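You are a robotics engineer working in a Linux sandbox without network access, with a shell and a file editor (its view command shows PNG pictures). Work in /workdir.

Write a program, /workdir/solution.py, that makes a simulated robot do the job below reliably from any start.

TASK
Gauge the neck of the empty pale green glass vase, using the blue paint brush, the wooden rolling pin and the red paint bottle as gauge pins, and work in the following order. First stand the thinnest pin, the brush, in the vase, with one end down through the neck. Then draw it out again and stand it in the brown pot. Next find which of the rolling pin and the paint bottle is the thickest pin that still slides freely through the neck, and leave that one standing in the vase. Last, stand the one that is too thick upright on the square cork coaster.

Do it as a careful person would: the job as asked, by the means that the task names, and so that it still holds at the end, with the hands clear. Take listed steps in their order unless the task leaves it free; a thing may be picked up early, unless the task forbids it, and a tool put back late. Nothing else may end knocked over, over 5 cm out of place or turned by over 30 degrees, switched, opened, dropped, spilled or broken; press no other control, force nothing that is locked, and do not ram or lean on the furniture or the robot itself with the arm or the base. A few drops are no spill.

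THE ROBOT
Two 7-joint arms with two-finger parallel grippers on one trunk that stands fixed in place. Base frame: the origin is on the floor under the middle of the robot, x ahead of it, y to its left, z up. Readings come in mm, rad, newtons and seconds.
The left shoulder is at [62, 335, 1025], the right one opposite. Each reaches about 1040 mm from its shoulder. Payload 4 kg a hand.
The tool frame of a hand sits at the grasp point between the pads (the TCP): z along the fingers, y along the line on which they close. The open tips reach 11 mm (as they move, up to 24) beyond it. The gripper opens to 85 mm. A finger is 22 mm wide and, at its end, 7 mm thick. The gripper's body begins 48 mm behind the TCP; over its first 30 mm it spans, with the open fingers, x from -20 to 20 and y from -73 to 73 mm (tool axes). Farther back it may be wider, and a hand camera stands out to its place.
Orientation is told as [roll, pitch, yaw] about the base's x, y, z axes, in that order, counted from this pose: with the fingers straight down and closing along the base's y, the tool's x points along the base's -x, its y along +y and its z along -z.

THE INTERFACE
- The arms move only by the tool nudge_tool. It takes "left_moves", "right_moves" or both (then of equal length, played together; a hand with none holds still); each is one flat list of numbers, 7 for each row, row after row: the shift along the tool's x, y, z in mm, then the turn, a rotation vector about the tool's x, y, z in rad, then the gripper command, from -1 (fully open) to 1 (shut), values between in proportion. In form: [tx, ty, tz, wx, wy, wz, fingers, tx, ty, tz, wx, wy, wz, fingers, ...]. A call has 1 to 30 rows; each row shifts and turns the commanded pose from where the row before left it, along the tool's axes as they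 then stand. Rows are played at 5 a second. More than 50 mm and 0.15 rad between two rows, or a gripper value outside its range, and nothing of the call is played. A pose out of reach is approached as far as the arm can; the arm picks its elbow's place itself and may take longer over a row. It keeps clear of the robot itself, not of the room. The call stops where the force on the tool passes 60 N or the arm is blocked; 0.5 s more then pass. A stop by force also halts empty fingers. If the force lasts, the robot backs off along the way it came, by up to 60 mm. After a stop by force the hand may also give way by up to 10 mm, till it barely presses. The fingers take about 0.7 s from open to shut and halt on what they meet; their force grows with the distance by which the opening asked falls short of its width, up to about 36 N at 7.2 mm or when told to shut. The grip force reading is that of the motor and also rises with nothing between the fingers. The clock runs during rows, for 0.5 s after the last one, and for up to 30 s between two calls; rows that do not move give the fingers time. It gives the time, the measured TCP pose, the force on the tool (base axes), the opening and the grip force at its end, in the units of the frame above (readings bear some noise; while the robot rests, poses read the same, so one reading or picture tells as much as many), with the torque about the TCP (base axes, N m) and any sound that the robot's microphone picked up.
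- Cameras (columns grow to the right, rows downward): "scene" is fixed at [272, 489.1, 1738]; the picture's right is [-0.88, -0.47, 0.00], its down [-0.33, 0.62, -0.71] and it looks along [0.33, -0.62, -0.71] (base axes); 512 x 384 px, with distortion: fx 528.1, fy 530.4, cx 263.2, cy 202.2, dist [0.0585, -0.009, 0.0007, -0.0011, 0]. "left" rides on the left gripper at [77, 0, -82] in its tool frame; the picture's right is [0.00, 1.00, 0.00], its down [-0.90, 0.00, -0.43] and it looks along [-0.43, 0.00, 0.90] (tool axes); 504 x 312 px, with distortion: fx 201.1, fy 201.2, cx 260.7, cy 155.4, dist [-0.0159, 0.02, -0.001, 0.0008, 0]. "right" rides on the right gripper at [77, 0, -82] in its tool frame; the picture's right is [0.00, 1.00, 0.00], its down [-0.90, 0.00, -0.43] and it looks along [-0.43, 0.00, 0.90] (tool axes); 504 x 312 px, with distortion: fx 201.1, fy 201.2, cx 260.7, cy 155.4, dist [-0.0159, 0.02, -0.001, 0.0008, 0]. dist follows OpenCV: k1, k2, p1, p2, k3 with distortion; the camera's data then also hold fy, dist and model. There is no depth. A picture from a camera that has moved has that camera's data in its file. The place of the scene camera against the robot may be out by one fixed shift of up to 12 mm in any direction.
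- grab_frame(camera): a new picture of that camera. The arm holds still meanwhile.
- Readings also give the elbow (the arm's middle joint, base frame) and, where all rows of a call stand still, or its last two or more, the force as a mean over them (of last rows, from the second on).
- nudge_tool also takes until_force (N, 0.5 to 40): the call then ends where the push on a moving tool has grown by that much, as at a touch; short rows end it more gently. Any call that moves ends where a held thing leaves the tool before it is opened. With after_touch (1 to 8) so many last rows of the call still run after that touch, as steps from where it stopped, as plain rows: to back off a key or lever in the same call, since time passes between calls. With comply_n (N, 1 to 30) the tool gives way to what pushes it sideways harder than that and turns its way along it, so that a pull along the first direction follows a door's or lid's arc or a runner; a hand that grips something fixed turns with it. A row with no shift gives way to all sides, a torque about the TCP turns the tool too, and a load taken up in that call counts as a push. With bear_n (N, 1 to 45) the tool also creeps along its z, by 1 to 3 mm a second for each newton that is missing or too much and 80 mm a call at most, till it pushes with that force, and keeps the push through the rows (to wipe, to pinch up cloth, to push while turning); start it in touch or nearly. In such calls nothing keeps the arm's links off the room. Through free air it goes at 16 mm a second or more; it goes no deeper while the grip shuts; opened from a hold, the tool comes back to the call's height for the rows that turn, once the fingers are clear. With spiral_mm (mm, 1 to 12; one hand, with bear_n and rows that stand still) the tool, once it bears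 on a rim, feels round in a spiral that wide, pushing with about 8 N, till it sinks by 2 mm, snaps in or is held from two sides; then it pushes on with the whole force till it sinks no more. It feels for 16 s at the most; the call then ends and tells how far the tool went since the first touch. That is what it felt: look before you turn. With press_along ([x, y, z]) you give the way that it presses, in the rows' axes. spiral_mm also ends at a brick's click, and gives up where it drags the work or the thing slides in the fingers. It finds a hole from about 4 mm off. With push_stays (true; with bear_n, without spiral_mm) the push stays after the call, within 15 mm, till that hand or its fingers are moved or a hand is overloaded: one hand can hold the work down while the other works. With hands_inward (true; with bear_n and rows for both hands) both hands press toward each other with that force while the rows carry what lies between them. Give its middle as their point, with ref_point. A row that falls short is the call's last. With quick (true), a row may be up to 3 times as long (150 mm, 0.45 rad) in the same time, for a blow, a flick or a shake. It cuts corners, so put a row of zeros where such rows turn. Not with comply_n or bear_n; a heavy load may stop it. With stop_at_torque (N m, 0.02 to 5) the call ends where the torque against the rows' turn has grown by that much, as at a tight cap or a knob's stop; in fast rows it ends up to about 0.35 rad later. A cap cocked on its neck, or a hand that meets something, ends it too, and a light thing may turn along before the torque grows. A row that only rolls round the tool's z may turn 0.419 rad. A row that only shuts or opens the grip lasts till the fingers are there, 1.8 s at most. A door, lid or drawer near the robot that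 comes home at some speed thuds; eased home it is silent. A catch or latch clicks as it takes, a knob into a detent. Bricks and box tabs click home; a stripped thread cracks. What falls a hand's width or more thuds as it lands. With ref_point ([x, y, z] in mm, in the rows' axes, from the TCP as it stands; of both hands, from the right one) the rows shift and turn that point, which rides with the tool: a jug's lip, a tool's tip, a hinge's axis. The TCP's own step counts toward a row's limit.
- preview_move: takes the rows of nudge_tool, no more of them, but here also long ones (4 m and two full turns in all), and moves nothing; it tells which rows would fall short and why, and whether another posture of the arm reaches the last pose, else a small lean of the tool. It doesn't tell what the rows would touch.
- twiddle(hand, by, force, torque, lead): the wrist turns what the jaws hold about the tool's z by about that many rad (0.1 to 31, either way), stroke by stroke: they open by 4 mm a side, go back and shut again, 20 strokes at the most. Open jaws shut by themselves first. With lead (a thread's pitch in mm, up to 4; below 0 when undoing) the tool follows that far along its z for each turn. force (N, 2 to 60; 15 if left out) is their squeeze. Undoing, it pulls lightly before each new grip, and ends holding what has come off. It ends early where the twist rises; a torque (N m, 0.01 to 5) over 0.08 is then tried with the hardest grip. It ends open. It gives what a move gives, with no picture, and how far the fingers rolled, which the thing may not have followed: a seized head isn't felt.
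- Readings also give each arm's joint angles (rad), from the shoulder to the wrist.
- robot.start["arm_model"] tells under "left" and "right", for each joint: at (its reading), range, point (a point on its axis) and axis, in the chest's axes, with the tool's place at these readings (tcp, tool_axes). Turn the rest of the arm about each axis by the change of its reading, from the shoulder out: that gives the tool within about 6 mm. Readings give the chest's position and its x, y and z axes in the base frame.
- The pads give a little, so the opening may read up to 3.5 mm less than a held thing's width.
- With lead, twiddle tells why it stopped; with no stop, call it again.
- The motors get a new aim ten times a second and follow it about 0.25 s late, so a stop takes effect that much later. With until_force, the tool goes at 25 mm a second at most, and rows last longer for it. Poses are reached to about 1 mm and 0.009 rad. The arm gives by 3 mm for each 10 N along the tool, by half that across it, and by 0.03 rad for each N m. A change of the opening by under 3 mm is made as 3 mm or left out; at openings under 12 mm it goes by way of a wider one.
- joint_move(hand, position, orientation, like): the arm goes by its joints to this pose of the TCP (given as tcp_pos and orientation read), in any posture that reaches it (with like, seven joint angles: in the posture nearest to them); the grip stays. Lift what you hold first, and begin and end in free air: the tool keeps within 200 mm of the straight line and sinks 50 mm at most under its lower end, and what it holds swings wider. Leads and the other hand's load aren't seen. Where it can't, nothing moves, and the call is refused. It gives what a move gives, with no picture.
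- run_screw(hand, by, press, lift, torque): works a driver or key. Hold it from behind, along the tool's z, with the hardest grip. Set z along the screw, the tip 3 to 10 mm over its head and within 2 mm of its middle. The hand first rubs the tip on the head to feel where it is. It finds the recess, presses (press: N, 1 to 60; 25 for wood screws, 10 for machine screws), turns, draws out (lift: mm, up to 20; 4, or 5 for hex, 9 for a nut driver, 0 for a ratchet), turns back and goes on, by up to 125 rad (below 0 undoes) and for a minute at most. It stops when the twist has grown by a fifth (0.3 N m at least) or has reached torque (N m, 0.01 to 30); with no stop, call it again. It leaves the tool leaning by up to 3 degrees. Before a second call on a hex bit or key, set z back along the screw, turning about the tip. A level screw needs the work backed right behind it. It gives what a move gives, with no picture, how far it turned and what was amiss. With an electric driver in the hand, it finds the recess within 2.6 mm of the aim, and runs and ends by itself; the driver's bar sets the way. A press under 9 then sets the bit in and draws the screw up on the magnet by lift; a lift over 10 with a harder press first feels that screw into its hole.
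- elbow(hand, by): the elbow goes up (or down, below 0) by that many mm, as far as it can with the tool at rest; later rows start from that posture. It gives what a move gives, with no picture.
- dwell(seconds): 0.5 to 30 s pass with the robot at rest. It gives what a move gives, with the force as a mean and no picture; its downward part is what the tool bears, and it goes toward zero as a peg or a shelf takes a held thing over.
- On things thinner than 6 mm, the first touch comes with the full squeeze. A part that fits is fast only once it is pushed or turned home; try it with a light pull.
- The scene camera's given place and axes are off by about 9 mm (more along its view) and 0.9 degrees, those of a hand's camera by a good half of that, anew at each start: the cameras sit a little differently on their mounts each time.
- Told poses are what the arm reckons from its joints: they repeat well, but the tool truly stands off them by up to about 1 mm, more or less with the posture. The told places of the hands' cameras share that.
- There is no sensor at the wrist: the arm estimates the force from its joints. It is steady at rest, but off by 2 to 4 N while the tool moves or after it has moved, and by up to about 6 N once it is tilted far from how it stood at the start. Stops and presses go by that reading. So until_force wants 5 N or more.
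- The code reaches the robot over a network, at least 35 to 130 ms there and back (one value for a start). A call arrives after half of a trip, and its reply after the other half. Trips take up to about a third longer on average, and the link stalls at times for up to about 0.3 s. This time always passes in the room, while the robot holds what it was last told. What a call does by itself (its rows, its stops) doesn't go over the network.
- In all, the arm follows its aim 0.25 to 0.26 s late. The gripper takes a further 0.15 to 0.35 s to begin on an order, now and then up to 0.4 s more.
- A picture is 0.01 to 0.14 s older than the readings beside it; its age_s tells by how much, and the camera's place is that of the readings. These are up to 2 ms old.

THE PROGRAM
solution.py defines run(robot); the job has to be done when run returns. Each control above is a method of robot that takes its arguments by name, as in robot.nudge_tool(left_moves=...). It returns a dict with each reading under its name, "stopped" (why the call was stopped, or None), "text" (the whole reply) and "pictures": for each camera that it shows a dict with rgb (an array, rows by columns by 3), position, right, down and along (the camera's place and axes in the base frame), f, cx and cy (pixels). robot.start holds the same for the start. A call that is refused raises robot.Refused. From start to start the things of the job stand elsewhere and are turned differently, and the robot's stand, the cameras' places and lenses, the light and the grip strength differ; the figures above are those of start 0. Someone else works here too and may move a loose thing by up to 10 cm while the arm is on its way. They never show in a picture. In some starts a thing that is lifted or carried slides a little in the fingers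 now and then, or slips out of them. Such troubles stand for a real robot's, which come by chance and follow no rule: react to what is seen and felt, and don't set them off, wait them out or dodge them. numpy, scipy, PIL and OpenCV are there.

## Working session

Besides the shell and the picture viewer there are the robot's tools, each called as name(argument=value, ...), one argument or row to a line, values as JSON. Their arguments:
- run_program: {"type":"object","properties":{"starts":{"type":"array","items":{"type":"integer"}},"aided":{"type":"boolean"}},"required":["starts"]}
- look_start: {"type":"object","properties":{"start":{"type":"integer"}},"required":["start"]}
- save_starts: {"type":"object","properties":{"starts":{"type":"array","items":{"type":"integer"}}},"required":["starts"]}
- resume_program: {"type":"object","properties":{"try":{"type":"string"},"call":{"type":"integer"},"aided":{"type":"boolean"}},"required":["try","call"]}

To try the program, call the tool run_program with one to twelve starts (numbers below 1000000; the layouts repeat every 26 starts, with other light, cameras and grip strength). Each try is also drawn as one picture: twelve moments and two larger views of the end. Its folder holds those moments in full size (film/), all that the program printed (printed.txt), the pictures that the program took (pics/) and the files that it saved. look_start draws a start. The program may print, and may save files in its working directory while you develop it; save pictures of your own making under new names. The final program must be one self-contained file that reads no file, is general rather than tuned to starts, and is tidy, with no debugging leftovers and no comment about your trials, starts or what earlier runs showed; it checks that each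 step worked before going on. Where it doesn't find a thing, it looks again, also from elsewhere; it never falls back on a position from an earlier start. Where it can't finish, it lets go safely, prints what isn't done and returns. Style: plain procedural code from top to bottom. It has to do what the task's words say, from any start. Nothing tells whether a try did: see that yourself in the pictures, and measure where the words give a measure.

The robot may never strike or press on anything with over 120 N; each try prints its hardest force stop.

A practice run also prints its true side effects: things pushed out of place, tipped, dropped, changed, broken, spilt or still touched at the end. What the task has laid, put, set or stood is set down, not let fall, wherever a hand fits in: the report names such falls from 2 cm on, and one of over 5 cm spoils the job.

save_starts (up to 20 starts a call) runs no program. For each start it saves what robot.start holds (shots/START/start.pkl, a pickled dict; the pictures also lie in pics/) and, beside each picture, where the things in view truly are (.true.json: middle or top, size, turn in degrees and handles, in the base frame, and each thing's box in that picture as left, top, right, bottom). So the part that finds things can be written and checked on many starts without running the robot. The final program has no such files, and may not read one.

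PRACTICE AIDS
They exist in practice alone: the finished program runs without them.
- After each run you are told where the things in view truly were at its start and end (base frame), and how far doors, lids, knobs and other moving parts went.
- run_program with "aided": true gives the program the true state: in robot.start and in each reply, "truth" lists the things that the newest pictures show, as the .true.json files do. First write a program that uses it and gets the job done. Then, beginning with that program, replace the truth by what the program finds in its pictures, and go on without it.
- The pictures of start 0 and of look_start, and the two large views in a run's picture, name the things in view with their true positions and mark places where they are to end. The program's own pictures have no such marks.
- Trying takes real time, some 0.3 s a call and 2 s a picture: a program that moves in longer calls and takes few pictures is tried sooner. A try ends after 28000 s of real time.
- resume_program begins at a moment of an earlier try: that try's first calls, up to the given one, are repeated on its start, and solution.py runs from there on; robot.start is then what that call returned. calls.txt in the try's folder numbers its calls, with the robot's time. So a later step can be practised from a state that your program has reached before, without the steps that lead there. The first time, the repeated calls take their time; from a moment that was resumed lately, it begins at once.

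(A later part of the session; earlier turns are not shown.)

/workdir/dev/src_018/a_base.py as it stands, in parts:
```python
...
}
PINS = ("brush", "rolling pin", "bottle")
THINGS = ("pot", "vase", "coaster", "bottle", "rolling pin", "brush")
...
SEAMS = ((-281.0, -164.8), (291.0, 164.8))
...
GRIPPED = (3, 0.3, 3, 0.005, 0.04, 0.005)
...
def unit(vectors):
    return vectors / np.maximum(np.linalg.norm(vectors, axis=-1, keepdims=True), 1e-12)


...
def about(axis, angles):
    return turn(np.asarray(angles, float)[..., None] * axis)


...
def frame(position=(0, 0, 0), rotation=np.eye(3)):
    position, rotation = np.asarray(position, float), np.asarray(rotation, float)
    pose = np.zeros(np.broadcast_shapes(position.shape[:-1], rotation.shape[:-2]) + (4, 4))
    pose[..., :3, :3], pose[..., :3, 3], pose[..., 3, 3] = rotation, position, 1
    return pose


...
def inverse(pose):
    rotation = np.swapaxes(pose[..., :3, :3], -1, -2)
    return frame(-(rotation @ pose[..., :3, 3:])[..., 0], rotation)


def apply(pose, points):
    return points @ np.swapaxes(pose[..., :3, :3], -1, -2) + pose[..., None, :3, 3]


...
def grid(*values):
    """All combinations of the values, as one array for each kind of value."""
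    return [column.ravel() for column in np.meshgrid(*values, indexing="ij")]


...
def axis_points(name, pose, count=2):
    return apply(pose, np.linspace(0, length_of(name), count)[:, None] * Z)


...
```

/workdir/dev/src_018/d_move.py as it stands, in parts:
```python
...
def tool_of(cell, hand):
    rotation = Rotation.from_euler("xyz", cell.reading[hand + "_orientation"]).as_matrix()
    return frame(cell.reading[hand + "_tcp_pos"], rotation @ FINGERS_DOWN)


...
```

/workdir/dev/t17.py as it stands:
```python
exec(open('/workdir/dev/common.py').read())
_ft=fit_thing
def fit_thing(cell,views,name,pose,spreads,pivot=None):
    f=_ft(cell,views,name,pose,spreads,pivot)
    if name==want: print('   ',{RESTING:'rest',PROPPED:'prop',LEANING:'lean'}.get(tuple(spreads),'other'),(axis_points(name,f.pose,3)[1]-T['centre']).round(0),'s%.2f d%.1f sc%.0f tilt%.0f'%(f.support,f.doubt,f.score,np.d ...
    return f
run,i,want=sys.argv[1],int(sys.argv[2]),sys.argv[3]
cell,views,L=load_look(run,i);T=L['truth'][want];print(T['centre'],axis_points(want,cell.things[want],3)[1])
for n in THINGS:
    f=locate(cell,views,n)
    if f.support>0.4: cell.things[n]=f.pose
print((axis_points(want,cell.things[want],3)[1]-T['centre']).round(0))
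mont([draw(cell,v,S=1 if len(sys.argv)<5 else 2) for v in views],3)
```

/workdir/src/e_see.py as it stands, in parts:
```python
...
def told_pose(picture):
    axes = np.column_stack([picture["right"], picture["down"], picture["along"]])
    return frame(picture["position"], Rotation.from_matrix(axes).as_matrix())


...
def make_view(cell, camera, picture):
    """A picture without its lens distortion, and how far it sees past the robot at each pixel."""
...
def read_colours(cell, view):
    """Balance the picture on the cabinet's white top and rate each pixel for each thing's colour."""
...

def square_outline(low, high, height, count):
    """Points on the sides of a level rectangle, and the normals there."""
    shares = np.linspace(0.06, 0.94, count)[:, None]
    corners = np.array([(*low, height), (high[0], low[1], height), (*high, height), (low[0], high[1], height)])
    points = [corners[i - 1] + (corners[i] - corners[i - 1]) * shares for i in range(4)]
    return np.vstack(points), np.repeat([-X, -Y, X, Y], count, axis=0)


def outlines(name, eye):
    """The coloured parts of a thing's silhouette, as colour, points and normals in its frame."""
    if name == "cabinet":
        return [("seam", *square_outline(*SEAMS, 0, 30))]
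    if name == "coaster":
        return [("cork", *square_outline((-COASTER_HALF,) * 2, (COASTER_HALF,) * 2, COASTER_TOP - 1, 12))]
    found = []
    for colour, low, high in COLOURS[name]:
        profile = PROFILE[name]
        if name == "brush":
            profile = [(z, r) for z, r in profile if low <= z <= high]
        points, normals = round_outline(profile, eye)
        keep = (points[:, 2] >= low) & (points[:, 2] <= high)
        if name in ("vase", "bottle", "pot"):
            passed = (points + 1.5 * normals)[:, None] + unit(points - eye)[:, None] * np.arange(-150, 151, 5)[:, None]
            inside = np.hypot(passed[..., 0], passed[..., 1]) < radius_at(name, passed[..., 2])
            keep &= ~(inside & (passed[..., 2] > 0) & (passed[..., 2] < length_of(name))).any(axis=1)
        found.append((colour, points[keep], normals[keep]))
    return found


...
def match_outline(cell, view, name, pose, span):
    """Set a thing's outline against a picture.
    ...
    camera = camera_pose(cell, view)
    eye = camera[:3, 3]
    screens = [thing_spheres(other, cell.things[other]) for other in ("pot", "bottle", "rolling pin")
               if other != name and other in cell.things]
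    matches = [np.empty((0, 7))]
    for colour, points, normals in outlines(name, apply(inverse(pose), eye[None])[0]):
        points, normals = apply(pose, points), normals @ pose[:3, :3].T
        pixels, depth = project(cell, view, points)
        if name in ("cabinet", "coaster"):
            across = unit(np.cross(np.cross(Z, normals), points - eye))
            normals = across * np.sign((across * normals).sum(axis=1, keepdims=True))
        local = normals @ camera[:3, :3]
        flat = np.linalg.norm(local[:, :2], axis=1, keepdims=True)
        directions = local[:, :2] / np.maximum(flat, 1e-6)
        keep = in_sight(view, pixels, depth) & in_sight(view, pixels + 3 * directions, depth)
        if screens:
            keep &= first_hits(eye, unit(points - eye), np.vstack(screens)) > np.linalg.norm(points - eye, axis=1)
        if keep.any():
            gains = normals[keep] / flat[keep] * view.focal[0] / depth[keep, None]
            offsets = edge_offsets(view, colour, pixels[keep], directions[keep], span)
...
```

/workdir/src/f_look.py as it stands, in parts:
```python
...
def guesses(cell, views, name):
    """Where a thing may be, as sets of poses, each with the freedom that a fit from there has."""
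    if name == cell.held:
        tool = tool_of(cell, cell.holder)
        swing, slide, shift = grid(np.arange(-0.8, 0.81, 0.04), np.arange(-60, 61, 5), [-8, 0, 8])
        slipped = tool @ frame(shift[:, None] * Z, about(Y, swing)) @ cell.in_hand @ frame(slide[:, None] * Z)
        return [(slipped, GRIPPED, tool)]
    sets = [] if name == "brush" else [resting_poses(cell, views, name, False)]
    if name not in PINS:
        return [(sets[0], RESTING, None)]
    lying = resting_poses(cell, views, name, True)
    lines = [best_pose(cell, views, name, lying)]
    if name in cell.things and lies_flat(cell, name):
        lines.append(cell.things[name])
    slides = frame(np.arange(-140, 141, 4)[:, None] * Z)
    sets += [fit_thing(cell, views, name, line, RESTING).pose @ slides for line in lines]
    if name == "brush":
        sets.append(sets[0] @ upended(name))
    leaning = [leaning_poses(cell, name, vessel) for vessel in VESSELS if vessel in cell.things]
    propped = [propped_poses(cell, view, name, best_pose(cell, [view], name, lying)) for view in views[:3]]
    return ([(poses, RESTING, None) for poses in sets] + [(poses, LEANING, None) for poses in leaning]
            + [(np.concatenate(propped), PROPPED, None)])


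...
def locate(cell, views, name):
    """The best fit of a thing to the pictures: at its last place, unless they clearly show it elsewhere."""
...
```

```bash
cd /workdir; grep -n 'LOOK\|^!  \(stand\|try\)\|^> \(pick\|carry\|lower\|let_go\)' runs/018_start39/trace.txt | sed -n '24,62p' | sed 's/pot .*| bot/bot/; s/| bru.*//' | cut -c1-130; grep -B3 '^!  stand the rolling pin has' runs/018_start39/trace.txt | grep LOOK | cut -c1-260
```

```text
128:> carry ['pot'] # 135
134:> lower [] # 138
136:LOOK 16 #141 3.2s bot [0,-1,1] s0.75 d0.5 t0/0 | rol [0,-2,1] s0.98 d0.4 t90/139 
138:LOOK 17 #145 5.3s bot [0,-1,1] s0.76 d0.4 t0/0 | rol [0,-2,1] s0.97 d0.4 t90/139 
142:LOOK 18 #151 3.4s bot [0,-1,1] s0.74 d0.4 t0/0 | rol [0,-2,1] s0.99 d0.4 t90/139 
143:> let_go [] # 151
149:LOOK 19 #159 3.1s bot [0,-1,1] s0.73 d0.4 t0/0 | rol [0,-2,1] s1.00 d0.3 t90/139 
151:LOOK 20 #162 5.3s bot [0,-1,1] s0.73 d0.4 t0/0 | rol [0,-2,1] s1.00 d0.3 t90/139 
152:> pick ['bottle', 'vase'] # 162
164:LOOK 21 #172 3.7s bot [-1,0,1] s0.61 d0.3 t0/0 | rol [-1,-1,1] s0.98 d0.4 t90/139 
166:LOOK 22 #176 3.2s bot [-1,0,1] s0.59 d0.3 t0/0 | rol [-1,-1,1] s0.99 d0.4 t90/139 
168:LOOK 23 #180 5.1s bot [-1,0,1] s0.56 d0.3 t0/0 | rol [-1,-1,1] s1.00 d0.4 t90/139 
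174:> carry ['vase'] # 183
181:> lower [] # 187
183:LOOK 24 #190 4.7s bot* UNSEEN [0,-1,27] s0.04 d3.8 t0/0 | rol [0,0,1] s0.94 d0.6 t90/139 
187:LOOK 25 #194 3.1s bot* UNSEEN [0,0,27] s0.01 d3.4 t0/0 | rol [0,0,1] s0.96 d0.6 t90/139 
191:LOOK 26 #198 3.4s bot* UNSEEN [0,-1,27] s0.03 d4.0 t0/0 | rol [0,-1,1] s0.98 d0.6 t90/139 
195:LOOK 27 #202 3.8s bot* UNSEEN [0,0,27] s0.00 d2.8 t0/0 | rol [0,-1,1] s0.96 d0.5 t90/139 
199:LOOK 28 #206 2.7s bot* UNSEEN [0,-1,27] s0.03 d3.7 t0/0 | rol [0,-1,1] s0.97 d0.6 t90/139 
203:LOOK 29 #210 4.6s bot* UNSEEN [0,-1,27] s0.02 d4.0 t0/0 | rol [0,-1,1] s0.98 d0.6 t90/139 
209:!  try_bottle the bottle was not found
213:> carry ['vase'] # 211
218:> lower [] # 213
220:LOOK 30 #216 3.5s bot* UNSEEN [-1,-1,27] s0.02 d3.9 t0/0 | rol [0,-1,1] s0.93 d0.5 t90/139 
224:LOOK 31 #220 4.4s bot* UNSEEN [-1,-1,27] s0.00 d4.8 t0/0 | rol [0,-1,1] s0.96 d0.5 t90/139 
228:LOOK 32 #224 6.2s bot* UNSEEN [-1,-2,27] s0.07 d2.9 t0/0 | rol [0,-1,1] s0.98 d0.6 t90/139 
232:LOOK 33 #228 5.7s bot* UNSEEN [-1,-1,27] s0.06 d2.9 t0/0 | rol [0,-1,1] s0.98 d0.6 t90/139 
236:LOOK 34 #232 4.5s bot* UNSEEN [-1,-1,27] s0.03 d2.3 t0/0 | rol [0,-1,1] s0.98 d0.6 t90/139 
240:LOOK 35 #236 3.9s bot* UNSEEN [-1,-1,27] s0.02 d2.9 t0/0 | rol [0,-1,1] s0.97 d0.6 t90/139 
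246:!  try_bottle the bottle was not found
250:> carry ['vase'] # 237
255:> lower [] # 239
257:LOOK 36 #242 5.2s bot* UNSEEN [-1,-1,27] s0.01 d4.1 t0/0 | rol [0,-1,1] s0.95 d0.5 t90/139 
261:LOOK 37 #246 4.2s bot* UNSEEN [-1,-1,27] s0.00 d3.7 t0/0 | rol [0,-1,1] s0.95 d0.5 t90/139 
266:LOOK 38 #251 6.7s bot* UNSEEN [-1,-1,27] s0.02 d2.8 t0/0 | rol [0,-1,1] s0.93 d0.5 t90/139 
270:LOOK 39 #255 2.6s bot* UNSEEN [-1,-1,27] s0.03 d2.5 t0/0 | rol [0,-1,1] s0.95 d0.5 t90/139 
274:LOOK 40 #259 3.6s bot* UNSEEN [-1,-1,27] s0.02 d2.5 t0/0 | rol [0,-1,1] s0.96 d0.5 t90/139 
278:LOOK 41 #263 3.3s bot* [-1,-1,-1] s0.50 d1.1 t0/1 | rol [0,-1,1] s0.92 d0.6 t90/139 
280:LOOK 42 #267 2.8s bot* [-1,0,0] s0.49 d1.2 t0/1 | rol [0,-1,1] s0.87 d0.6 t90/139 
LOOK 3 #59 6.9s pot [-1,-1,1] s0.66 d0.3 | vas [-1,1,1] s0.79 d0.3 | coa [0,0,1] s0.93 d0.5 | bot [1,-1,1] s0.72 d0.4 t0/0 | rol [1,-2,1] s0.84 d0.3 t90/139 | bru [-1,-1,2] s0.95 d0.3 t90/0
LOOK 58 #368 3.2s pot [-1,0,1] s0.72 d0.5 | vas [-1,1,1] s0.91 d0.5 | coa [-1,1,1] s0.93 d0.7 | bot [-1,0,1] s0.67 d0.4 t0/0 | rol [2,-6,-1] s0.80 d1.1 t3/90 | bru [-1,-2,1] s0.92 d2.6 t38/62
```

```bash
cd /workdir; grep -n 'LOOK\|^!  \(stand\|try\)\|^> \(pick\|carry\|lower\|let_go\)\|plan ' runs/018_start34/trace.txt | sed -n '/bottle slipped/,/coaster/p' | sed 's/pot .*| bot/bot/; s/| bru.*//' | cut -c1-130 | head -48; grep -m2 LOOK runs/018_start43/trace.txt | cut -c1-250;  grep -A22 -m1 "carry \['vase'\] # 1[5-9]" runs/018_start43/trace.txt | sed 's/ q .*\]//; s/pot .*| vas/vas/; s/| rol.*//' | cut -c1-170 | tail -12
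```

```text
186:!  stand the bottle slipped out of the fingers
195:LOOK 26 #199 5.2s bot [-1,-1,0] s0.69 d0.5 t0/0 | rol [-3,-1,2] s0.87 d0.4 t90/0 
197:LOOK 27 #202 3.5s bot [-1,-1,0] s0.68 d0.5 t0/0 | rol [-3,-2,2] s0.86 d0.4 t90/0 
202:LOOK 28 #207 3.7s bot [0,0,0] s0.91 d0.6 t0/0 | rol [-2,0,2] s0.87 d0.7 t90/0 
203:> pick ['rolling pin', 'vase'] # 207
205:  plan right c2.1 h178 dip30 up e1 r6
216:LOOK 29 #218 4.9s bot [-1,-1,0] s0.86 d0.5 t0/0 | rol [0,1,0] s0.90 d0.3 t90/0 
218:LOOK 30 #222 7.3s bot [-1,-1,0] s0.88 d0.5 t0/0 | rol [0,1,0] s0.87 d0.3 t90/0 
220:LOOK 31 #226 6.9s bot [-1,-1,0] s0.92 d0.5 t0/0 | rol [-2,-1,1] s0.85 d0.5 t90/0 
226:> carry ['vase'] # 229
235:> lower [] # 235
237:LOOK 32 #238 6.3s bot [0,0,0] s0.81 d0.6 t0/0 | rol* [1,-1,1] s0.76 d0.4 t168/102 
239:LOOK 33 #242 4.3s bot [0,0,0] s0.81 d0.6 t0/0 | rol* [0,0,3] s0.76 d0.3 t175/94 
241:LOOK 34 #246 2.8s bot [0,0,0] s0.77 d0.6 t0/0 | rol* [0,0,3] s0.71 d0.4 t176/94 
243:LOOK 35 #250 3.8s bot [0,0,0] s0.77 d0.6 t0/0 | rol* [0,0,1] s0.78 d0.3 t176/94 
245:LOOK 36 #254 2.4s bot [0,0,0] s0.78 d0.6 t0/0 | rol* [0,0,1] s0.73 d0.3 t176/93 
247:LOOK 37 #258 2.4s bot [0,0,0] s0.81 d0.6 t0/0 | rol* [1,0,1] s0.75 d0.3 t176/93 
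251:!  stand the rolling pin has shifted in the fingers
255:> carry ['vase'] # 259
257:> carry ['top'] # 259
267:> lower [] # 266
269:LOOK 38 #269 2.6s bot [0,0,0] s0.84 d0.6 t0/0 | rol* [-1,-2,1] s0.80 d0.6 t92/15 
271:LOOK 39 #273 2.7s bot [0,0,0] s0.96 d0.7 t0/0 | rol* [-1,-2,1] s0.86 d0.5 t90/15 
277:LOOK 40 #279 2.4s bot [0,0,0] s0.88 d0.7 t0/0 | rol* [0,-1,2] s0.84 d0.5 t90/15 
279:> let_go [] # 279
285:LOOK 41 #287 6.3s bot [0,0,0] s0.98 d0.7 t0/0 | rol [0,-1,-1] s0.83 d0.5 t91/15 
286:!  stand the rolling pin could not be carried to the vase as it was held
290:LOOK 42 #290 5.6s bot [0,0,0] s0.98 d0.7 t0/0 | rol [0,-1,-1] s0.83 d0.5 t91/15 
291:> pick ['rolling pin', 'vase'] # 290
293:  plan right c1.6 h178 dip30 up e1 r6
300:LOOK 43 #297 3.8s bot [0,0,0] s0.96 d0.6 t0/0 | rol [1,1,-1] s0.90 d0.4 t90/15 
302:LOOK 44 #301 5.9s bot [0,0,0] s0.90 d0.6 t0/0 | rol [0,1,-1] s0.89 d0.4 t91/15 
304:LOOK 45 #305 7.1s bot [0,0,0] s0.92 d0.7 t0/0 | rol [0,0,0] s0.83 d0.5 t91/15 
310:> carry ['vase'] # 308
317:> lower [] # 312
319:LOOK 46 #315 3.0s bot [0,0,0] s0.79 d0.6 t0/0 | rol* [0,0,1] s0.76 d0.4 t171/98 
321:LOOK 47 #319 2.7s bot [0,0,0] s0.78 d0.6 t0/0 | rol* [0,0,1] s0.73 d0.4 t178/91 
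323:LOOK 48 #323 4.8s bot [0,0,0] s0.76 d0.6 t0/0 | rol* [0,0,1] s0.70 d0.5 t180/90 
330:LOOK 49 #330 3.0s bot [0,0,0] s0.75 d0.6 t0/0 | rol* [0,0,0] s0.55 d0.7 t179/90 
332:> let_go [] # 330
338:LOOK 50 #338 4.6s bot [0,0,0] s0.77 d0.5 t0/0 | rol [-1,-1,0] s0.58 d1.1 t180/90 
340:LOOK 51 #341 4.3s bot [0,0,0] s0.77 d0.6 t0/0 | rol [0,-1,0] s0.60 d1.0 t180/90 
341:> pick ['bottle', 'coaster'] # 341
LOOK 0 #43 6.0s pot [0,-2,0] s0.97 d0.3 | vas [0,-1,0] s0.82 d0.4 | coa [1,-1,0] s1.00 d0.4 | bot [0,-2,0] s0.83 d0.4 t0/0 | rol [1,0,0] s0.91 d0.4 t90/0 | bru [-1,-2,0] s0.95 d0.6 t90/0
LOOK 1 #46 6.9s pot [0,-2,0] s0.96 d0.3 | vas [0,-1,0] s0.81 d0.4 | coa [0,-1,0] s1.00 d0.4 | bot [0,-2,0] s0.83 d0.4 t0/0 | rol [1,0,0] s0.91 d0.4 t90/0 | bru [-1,-2,0] s0.95 d0.6 t90/0
  #180 t273 nudge l n5 uf9.0 [ 640.7  179.1 1197.9] F [ 1.2 -0.3 -1.1] w 49.0 28.9 
LOOK 23 #183 4.3s vas [1,-1,0] s0.76 d0.9 | coa [0,-2,0] s1.00 d0.4 | bot* [1,2,-8] s0.62 d1.3 t0/2 
  #184 t275 nudge l n1 uf9.0 [ 640.7  177.2 1197.2] F [ 0.9  0.3 -2.1] w 49.0 28.9 
> feel ['left'] # 184
  #185 t281 nudge l n30 uf5.0 [ 639.8  177.  1172.5] F [ 0.7 -1.6  0.1] w 49.0 29.0 
  #186 t284 nudge l n30 uf5.0 [ 639.6  177.5 1167.9] F [ 2.  -0.6  1.8] w 49.0 28.8 stopped in row 10 (left hand): the force on the tool changed by as much as was asked; 
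< feel True
LOOK 24 #189 5.2s vas [2,1,-1] s0.70 d1.0 | coa [0,-2,0] s1.00 d0.4 | bot* [1,1,-7] s0.62 d1.3 t0/1 
< lower 30.72554499274588
  #190 t289 nudge l n14 uf13.0 [ 639.7  177.4 1238.5] F [ 1.5 -1.7 -3.8] w 49.0 29.3 
> stand ['bottle', 'top'] # 190
> carry ['top'] # 190
```

```bash
cd /workdir; sed -n '235,250p' runs/018_start34/trace.txt | grep -v LOOK | cut -c1-170; python - <<'E'
exec(open('/workdir/dev/common.py').read())
L=pickle.load(open('runs/018_start34/looks.pkl','rb'))
for i in range(32,39):
    st=L[i]['state'];c=SimpleNamespace(**st);print(i,st['in_hand'][:3,3],st['in_hand'][:3,2],'tool z',tool_of(c,'right')[:3,2],'y',tool_of(c,'right')[:3,1],'pin',L[i]['after']['rolling pin'][:3,2])
E
python dev/t17.py 018_start39 24 bottle;python dev/t17.py 018_start39 28 bottle; python dev/t17.py 018_start43 23 bottle x; cp dev/v.png dev/v2.png;  python dev/t17.py 018_start39 26 bottle x
```

```text
> lower [] # 235
> line_up [] # 235
  #239 t349 nudge r n5 uf9.0 [ 638.9  251.9 1280.1] F [ 0.2 -0.4  0. ] w 32.8 22.5 q [ 0.7  0.9  0.7  0.  -1.   1.3  0.3] 
  #243 t351 nudge r n2 uf9.0 [ 638.6  251.6 1277.7] F [ 0.7 -2.2 -0.1] w 32.8 22.8 q [ 0.7  0.9  0.7  0.  -1.   1.3  0.3] 
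  #247 t353 nudge r n2 uf9.0 [ 637.9  250.2 1277.6] F [ 1.  -1.7 -2.1] w 32.8 22.9 q [ 0.7  0.9  0.7  0.1 -1.   1.3  0.3] 
  #251 t355 nudge r n2 uf9.0 [ 637.3  250.4 1276.8] F [ 0.5 -0.3 -0.8] w 32.8 23.2 q [ 0.7  0.9  0.7  0.  -1.   1.4  0.3] 
  #255 t356 nudge r n2 uf9.0 [ 637.4  249.3 1275.9] F [ 1.1 -0.9 -0.7] w 32.8 22.5 q [ 0.7  0.9  0.7  0.  -1.   1.4  0.3] 
  #259 t358 nudge r n2 uf9.0 [ 637.5  249.2 1275.9] F [ 1.1 -0.9 -0.8] w 32.8 22.9 q [ 0.7  0.9  0.7  0.  -1.   1.4  0.3] 
!  line_up the rolling pin has shifted in the fingers
!  lower the rolling pin has shifted in the fingers
32 [ 93.34   0.   -36.05] [-0.87  0.    0.49] tool z [ 0.43  0.76 -0.49] y [ 0.87 -0.5  -0.  ] pin [ 0.11  0.19 -0.98]
33 [ 80.55  -0.15 -54.23] [-0.74  0.    0.67] tool z [ 0.4   0.68 -0.61] y [ 0.86 -0.51  0.  ] pin [ 0.05  0.07 -1.  ]
34 [ 80.54   0.1  -54.23] [-0.74  0.    0.67] tool z [ 0.4   0.68 -0.61] y [ 0.86 -0.51  0.  ] pin [ 0.04  0.06 -1.  ]
35 [ 80.91   0.48 -54.68] [-0.74  0.    0.67] tool z [ 0.4   0.68 -0.62] y [ 0.86 -0.51  0.  ] pin [ 0.04  0.06 -1.  ]
36 [ 80.26   0.59 -54.74] [-0.74  0.    0.67] tool z [ 0.4   0.68 -0.62] y [ 0.86 -0.51  0.  ] pin [ 0.04  0.06 -1.  ]
37 [ 80.19   0.58 -54.74] [-0.74  0.    0.67] tool z [ 0.4   0.67 -0.62] y [ 0.86 -0.51  0.  ] pin [ 0.03  0.06 -1.  ]
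38 [ 80.31   0.29 -55.23] [-0.74  0.    0.67] tool z [-0.12  0.66 -0.74] y [-0.98 -0.18  0.  ] pin [-0.19  0.98 -0.03]
[597.0, 160.0, 1156.0] [ 596.64  159.36 1182.73]
    other [ -0.  -0. -10.] s0.21 d1.9 sc-16 tilt5
    other [-1. -2. 27.] s0.03 d3.8 sc-41 tilt0
    other [-0. -1. 27.] s0.04 d1.2 sc-38 tilt0
[-0. -1. 27.]
[597.0, 160.0, 1156.0] [ 596.85  159.58 1183.04]
    other [-0.  0. -5.] s0.31 d1.7 sc-2 tilt4
    other [-1. -2. 27.] s0.04 d3.7 sc-42 tilt0
    other [-0. -1. 27.] s0.03 d1.3 sc-42 tilt0
[-0. -0. 27.]
[641.0, 179.0, 1168.0] [ 642.42  180.68 1159.32]
    other [-1. -0. -6.] s0.62 d2.2 sc20 tilt2
    other [ 1.  2. -5.] s0.65 d1.3 sc19 tilt1
    other [ 1.  2. -8.] s0.62 d1.0 sc20 tilt0
[ 1.  2. -8.]
[597.0, 160.0, 1156.0] [ 596.64  159.48 1183.04]
    other [-1. -3. -6.] s0.14 d3.4 sc-26 tilt12
    other [-0. -1. 27.] s0.03 d4.0 sc-41 tilt0
    other [-0. -1. 27.] s0.03 d1.1 sc-41 tilt0
[-0. -1. 27.]
```

View /workdir/dev/v.png

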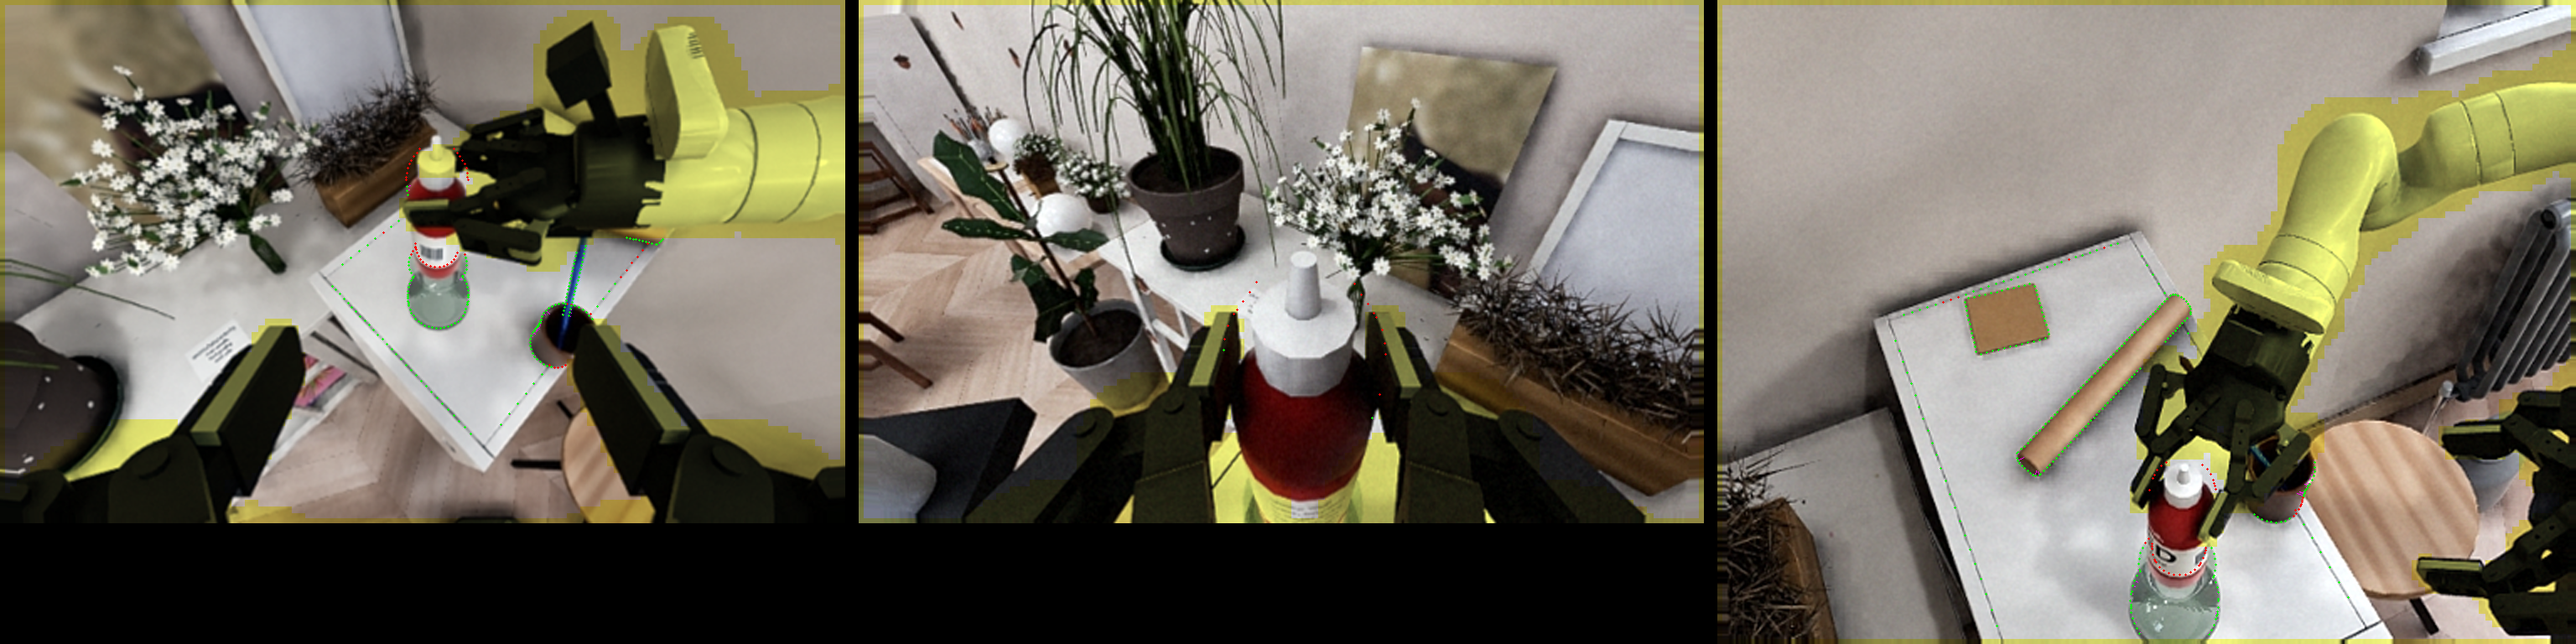

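View /workdir/dev/v2.png

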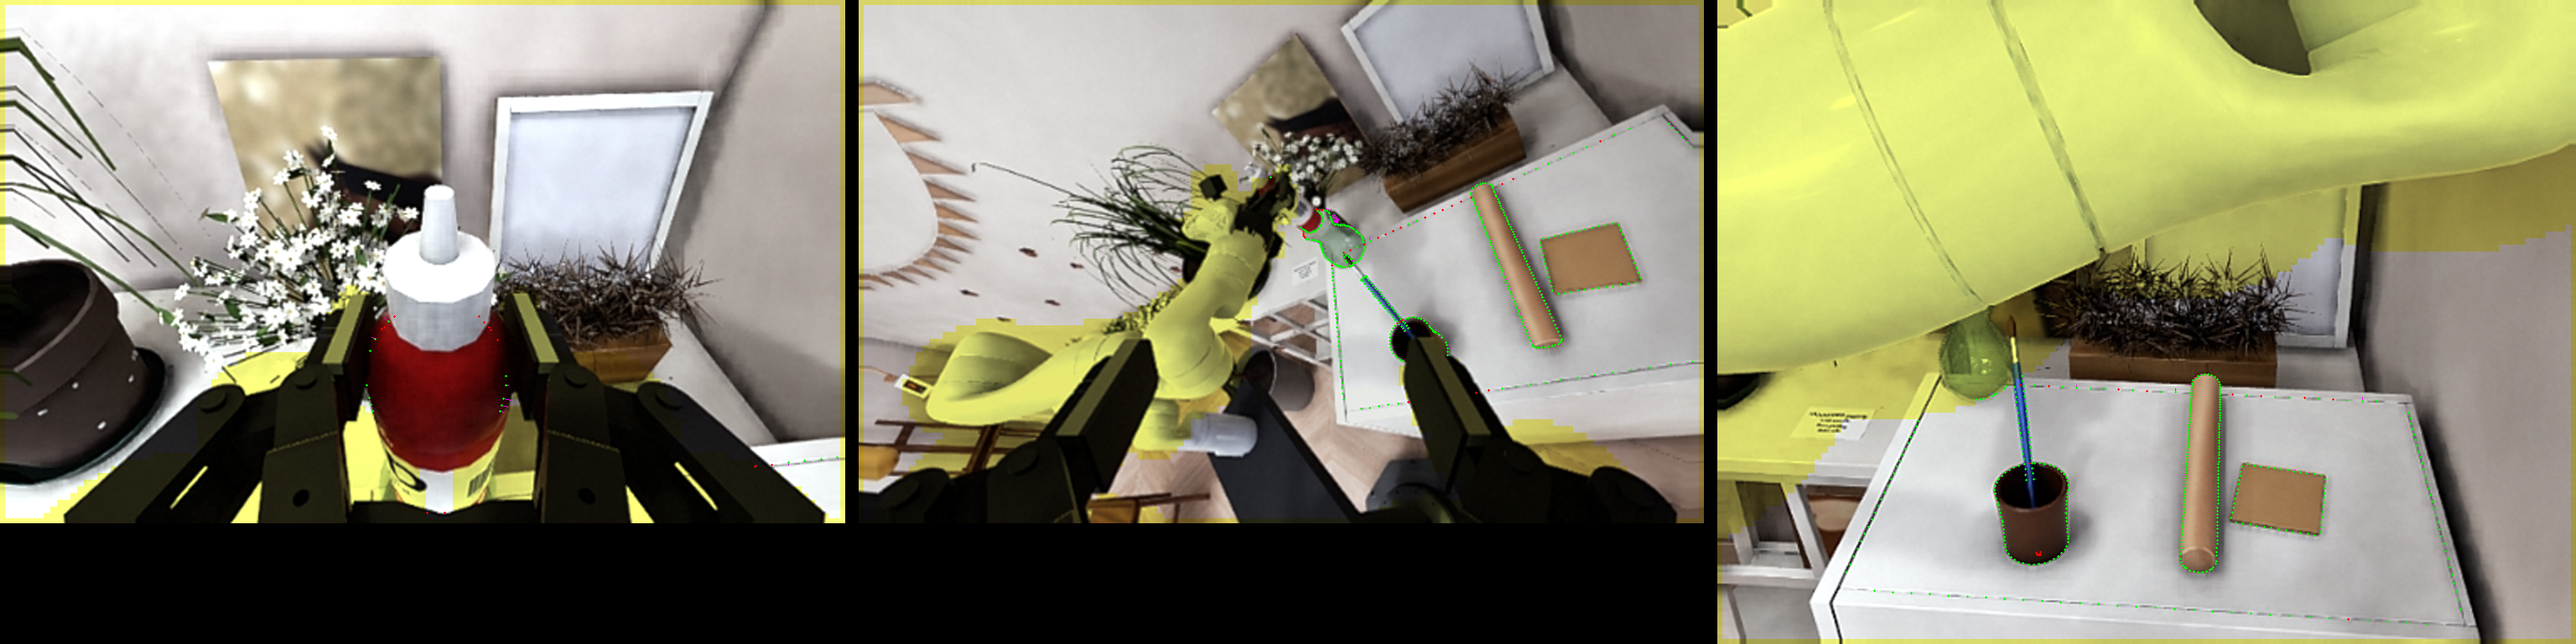

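```bash
cd /workdir; python - <<'E'
def sub(f,a,b,n=1):
    s=open(f).read(); assert s.count(a)>=1,(f,a); assert n!=1 or s.count(a)==1,(f,a,s.count(a)); open(f,'w').write(s.replace(a,b))
A,C,D,E_,L,G,H,I=['src/'+x for x in('a_base.py','c_clear.py','d_move.py','e_see.py','f_look.py','g_plan.py','h_handle.py','i_job.py')]
sub(E_,'''def square_outline(low, high, height, count):
    """Points on the sides of a level rectangle, and the normals there."""''','''def edge_normals(points, tangents, outward, eye):
    """Normals to a sharp edge and to the lines of sight, on its outward side."""
    across = unit(np.cross(tangents, points - eye))
    return across * np.sign((across * outward).sum(axis=1, keepdims=True))


def ring_outline(height, radius, outward, eye):
    """Points on the near side of a ring round the axis, and the normals there."""
    spokes = about(Z, np.arctan2(eye[1], eye[0]) + np.linspace(-1, 1, 11)) @ X
    points = height * Z + radius * spokes
    return points, edge_normals(points, np.cross(Z, spokes), outward * Z, eye)


def square_outline(low, high, height, count, eye):
    """Points on the sides of a level rectangle, and the normals there."""''')
sub(E_,'''    points = [corners[i - 1] + (corners[i] - corners[i - 1]) * shares for i in range(4)]
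    return np.vstack(points), np.repeat([-X, -Y, X, Y], count, axis=0)
''','''    points = np.vstack([corners[i - 1] + (corners[i] - corners[i - 1]) * shares for i in range(4)])
    outward = np.repeat([-X, -Y, X, Y], count, axis=0)
    return points, edge_normals(points, np.cross(Z, outward), outward, eye)
''')
sub(E_,"square_outline(*SEAMS, 0, 30)","square_outline(*SEAMS, 0, 30, eye)")
sub(E_,"COASTER_TOP - 1, 12))]\n    found = []","COASTER_TOP - 1, 12, eye))]\n    found = [(\"red\", *ring_outline(*ring, eye)) for ring in BOTTLE_RINGS if name == \"bottle\"]")
sub(E_,'''        if name in ("cabinet", "coaster"):
            across = unit(np.cross(np.cross(Z, normals), points - eye))
            normals = across * np.sign((across * normals).sum(axis=1, keepdims=True))
''','')
sub(A,'''PINS = (''','''# Where the bottle's red ends at its label and its cap: height, radius, and whether upward or downward.
BOTTLE_RINGS = ((20.0, 22.8, 1), (82.0, 24.6, -1), (134.0, 13.0, 1))
PINS = (''')
E
cat > dev/t19.py <<'E'
exec(open('/workdir/dev/common.py').read())
import collections
R=BOTTLE_RINGS;_o=outlines;res=collections.defaultdict(list);slides=[]
for run in sorted(glob.glob('runs/01[578]_start*')):
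    Ls=pickle.load(open(run+'/looks.pkl','rb'));prev=None
    for i,L in enumerate(Ls):
        st=L['state'];c=SimpleNamespace(**st,robot=None)
        if c.held and c.held in L['truth']:
            m=apply(inverse(tool_of(c,c.holder)),np.array([L['truth'][c.held]['centre']]))[0]
            e=axis_points(c.held,c.in_hand,3)[1];d=m-e;ax=d@c.in_hand[:3,2]
            if np.linalg.norm(d)>9 and prev!=(c.held,round(ax/5)): slides.append(f"{run[5:].replace('_start','/')}:{i} {c.held[:3]} ax{ax:.0f} lat{np.linalg.norm(d-ax*c.in_hand[:3,2]):.0f}");prev=(c.held,round(ax/5))
        T=L['truth'].get('bottle')
        if '018' in run and T and c.held!='bottle' and abs(T['centre'][2]-1016)<1 and i%2:
            pose=frame(L['after']['bottle'][:3,3]*[1,1,0]+[0,0,c.cabinet[2,3]])
            for cam,p in L['pics'][:2]:
                if np.linalg.norm(np.array(p['position'])-T['centre'])>260: continue
                v=read_colours(c,make_view(c,cam,p))
                for k,ring in enumerate(R):
                    outlines=lambda n,eye:[("red",*ring_outline(*ring,eye))]
                    P,G,O=match_outline(c,v,'bottle',pose,7)
                    if len(O): res[k]+=list(O/G[:,2])
for k in res: a=np.array(res[k]);print(R[k],len(a),np.isfinite(a).mean(),np.nanpercentile(a,[10,25,50,75,90]))
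print('; '.join(slides))
E
python dev/t19.py
```

```text
(20.0, 22.8, 1) 684 0.4678362573099415 [ 2.37  4.27  5.88  8.23 10.18]
(82.0, 24.6, -1) 617 0.93354943273906 [-0.59  1.76  3.27  4.17  5.78]
(134.0, 13.0, 1) 539 0.9387755102040817 [-1.73 -0.92  0.13  1.3   1.94]
015/12:26 bot ax-10 lat3; 017/15:36 rol ax2 lat12; 018/34:55 bot ax-26 lat1; 018/36:32 rol ax2 lat14; 018/39:24 bot ax-27 lat1; 018/39:63 bot ax-20 lat1; 018/43:21 bot ax-18 lat2; 018/43:22 bot ax10 lat2
```

```bash
cd /workdir; sed -i 's/^BOTTLE_RINGS = .*/BOTTLE_RINGS = ((27.0, 23.0, 1), (85.3, 24.6, -1), (134.0, 13.0, 1))/' src/a_base.py; python - <<'E'
def sub(f,a,b,n=1):
    s=open(f).read(); assert s.count(a)>=1,(f,a); assert n!=1 or s.count(a)==1,(f,a,s.count(a)); open(f,'w').write(s.replace(a,b))
L='src/f_look.py'
sub(L,'''        swing, slide, shift = grid(np.arange(-0.8, 0.81, 0.04), np.arange(-60, 61, 5), [-8, 0, 8])
        slipped = tool @ frame(shift[:, None] * Z, about(Y, swing)) @ cell.in_hand @ frame(slide[:, None] * Z)
        return [(slipped, GRIPPED, tool)]
''','''        slide, swing, shift = grid(np.arange(-66, 67, 3), np.arange(-0.8, 0.81, 0.04), [-8, 0, 8])
        slipped = tool @ frame(shift[:, None] * Z, about(Y, swing)) @ cell.in_hand @ frame(slide[:, None] * Z)
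        sets = np.split(slipped, 15) + np.split(slipped[(np.abs(swing) < 0.01) & (shift == 0)], 15)
        return [(poses, GRIPPED, tool) for poses in sets]
''')
E
cat > dev/t20.py <<'E'
exec(open('/workdir/dev/common.py').read())
name=sys.argv[1];E=[]
for run in sys.argv[2:]:
    Ls=pickle.load(open(f'runs/{run}/looks.pkl','rb'));out=[];ih=None
    for i,L in enumerate(Ls):
        c=SimpleNamespace(**L['state'],robot=None)
        if c.held!=name or name not in L['truth']: ih=None;continue
        if ih is not None: c.in_hand=ih;c.things[name]=tool_of(c,c.holder)@ih
        views=[read_colours(c,make_view(c,k,p)) for k,p in L['pics']];t=time.time()
        f=locate(c,views,name);T=L['truth'][name]['centre']
        ih=inverse(tool_of(c,c.holder))@f.pose if f.support>0.4 else c.in_hand
        e=axis_points(name,f.pose,3)[1]-T;o=axis_points(name,L['after'][name],3)[1]-T;E.append((np.linalg.norm(e),np.linalg.norm(o),f.support,f.doubt,time.time()-t))
        if E[-1][0]>4 or E[-1][1]>4 or f.support<0.45: out.append(f"{i}:{E[-1][0]:.0f}(was {E[-1][1]:.0f}) s{f.support:.2f}")
    print(run,' '.join(out),flush=True)
print(len(E),np.mean(E,axis=0))
E
export OMP_NUM_THREADS=1 OPENBLAS_NUM_THREADS=1; python dev/t19.py | head -3 & python dev/t20.py bottle 018_start39 018_start43 018_start34 015_start12 018_start32 018_start35 018_start36 018_start37 018_start38 018_start40; wait
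```

```text
(27.0, 23.0, 1) 682 0.5571847507331378 [-3.59 -1.71  0.27  2.48  3.49]
(85.3, 24.6, -1) 611 0.983633387888707 [-3.58 -1.51 -0.11  0.87  2.81]
(134.0, 13.0, 1) 539 0.9387755102040817 [-1.73 -0.92  0.13  1.3   1.94]
018_start39 24:0(was 27) s0.52 25:0(was 27) s0.53 26:1(was 27) s0.44 27:1(was 27) s0.49 28:1(was 27) s0.51 29:1(was 27) s0.44 30:2(was 27) s0.52 31:2(was 27) s0.56 32:2(was 27) s0.38 33:2(was 27) s0.39 34:2(was 27) s0.44 35:2(was 27) s0.41 36:2(was 27) s0.53 37:2(was 27) s0.51 38:2(was 27) s0.53 39:2(was 27) s0.54 40:2(was 27) s0.53
018_start43 21:2(was 9) s0.72 22:1(was 9) s0.70 23:1(was 8) s0.77 24:2(was 7) s0.75 25:3(was 8) s0.69 26:3(was 8) s0.66 27:1(was 7) s0.64
018_start34 22:5(was 3) s0.65 25:5(was 4) s0.75
015_start12 
018_start32 
018_start35 
018_start36 
018_start37 41:4(was 4) s0.72 42:4(was 4) s0.77
018_start38 
018_start40 
109 [1.93 6.17 0.67 0.75 0.97]
```

```bash
cd /workdir; sed -i 's/^BOTTLE_RINGS = .*/BOTTLE_RINGS = ((85.3, 24.6, -1), (134.0, 13.0, 1))/; s/^# Where the bottle.s red ends at its label and its cap.*/# Where the bottle'"'"'s red shoulder ends at the label and the cap: height, radius, and whether downward or upward./' src/a_base.py; export OMP_NUM_THREADS=1 OPENBLAS_NUM_THREADS=1; python dev/t20.py 'rolling pin' 017_start15 018_start36 018_start34 018_start32 018_start35 > dev/k1.txt & python dev/t20.py bottle 018_start39 018_start43 018_start34 015_start12 018_start32 018_start35 018_start36 018_start37 018_start38 018_start40; wait; cat dev/k1.txt; python dev/t20.py brush 018_start39 018_start43 018_start34 018_start32 018_start35
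```

```text
018_start39 24:1(was 27) s0.56 25:1(was 27) s0.54 26:1(was 27) s0.48 27:1(was 27) s0.53 28:1(was 27) s0.55 29:1(was 27) s0.48 30:2(was 27) s0.53 31:2(was 27) s0.53 32:2(was 27) s0.44 33:2(was 27) s0.42 34:2(was 27) s0.48 35:2(was 27) s0.48 36:2(was 27) s0.55 37:2(was 27) s0.51 38:2(was 27) s0.60 39:2(was 27) s0.57 40:2(was 27) s0.57
018_start43 21:1(was 9) s0.73 22:2(was 9) s0.69 23:1(was 8) s0.76 24:1(was 7) s0.77 25:3(was 8) s0.72 26:3(was 8) s0.70 27:2(was 7) s0.69
018_start34 25:4(was 4) s0.79
015_start12 
018_start32 
018_start35 
018_start36 
018_start37 41:4(was 4) s0.74 42:4(was 4) s0.79
018_start38 
018_start40 
109 [1.88 6.17 0.69 0.79 0.84]
017_start15 
018_start36 
018_start34 
018_start32 
018_start35 
27 [1.48 1.54 0.8  0.46 0.4 ]
018_start39 
018_start43 
018_start34 
018_start32 7:1(was 2) s0.37
018_start35 
30 [1.5  1.5  0.78 1.01 0.43]
```

```bash
cd /workdir && ls && cat build.sh && wc -l src/*.py && awk 'length>120' src/*.py | head
```

```text
build.sh
dev
pics
runs
shots
solution.py
src
start0
#!/bin/bash
cd /workdir
python - "$@" <<'P'
import glob,sys
parts=[open(f).read().strip('\n') for f in sorted(glob.glob('src/[a-y]_*.py'))]
s='\n\n\n'.join(parts)+'\n'
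for f in sys.argv[1:]: s+=open(f).read()
open('solution.py','w').write(s)
compile(s,'solution.py','exec')
P
  213 src/a_base.py
   75 src/b_kin.py
  124 src/c_clear.py
  186 src/d_move.py
  252 src/e_see.py
  119 src/f_find.py
  182 src/f_look.py
  186 src/g_plan.py
  197 src/h_handle.py
  152 src/i_job.py
 1686 total
```

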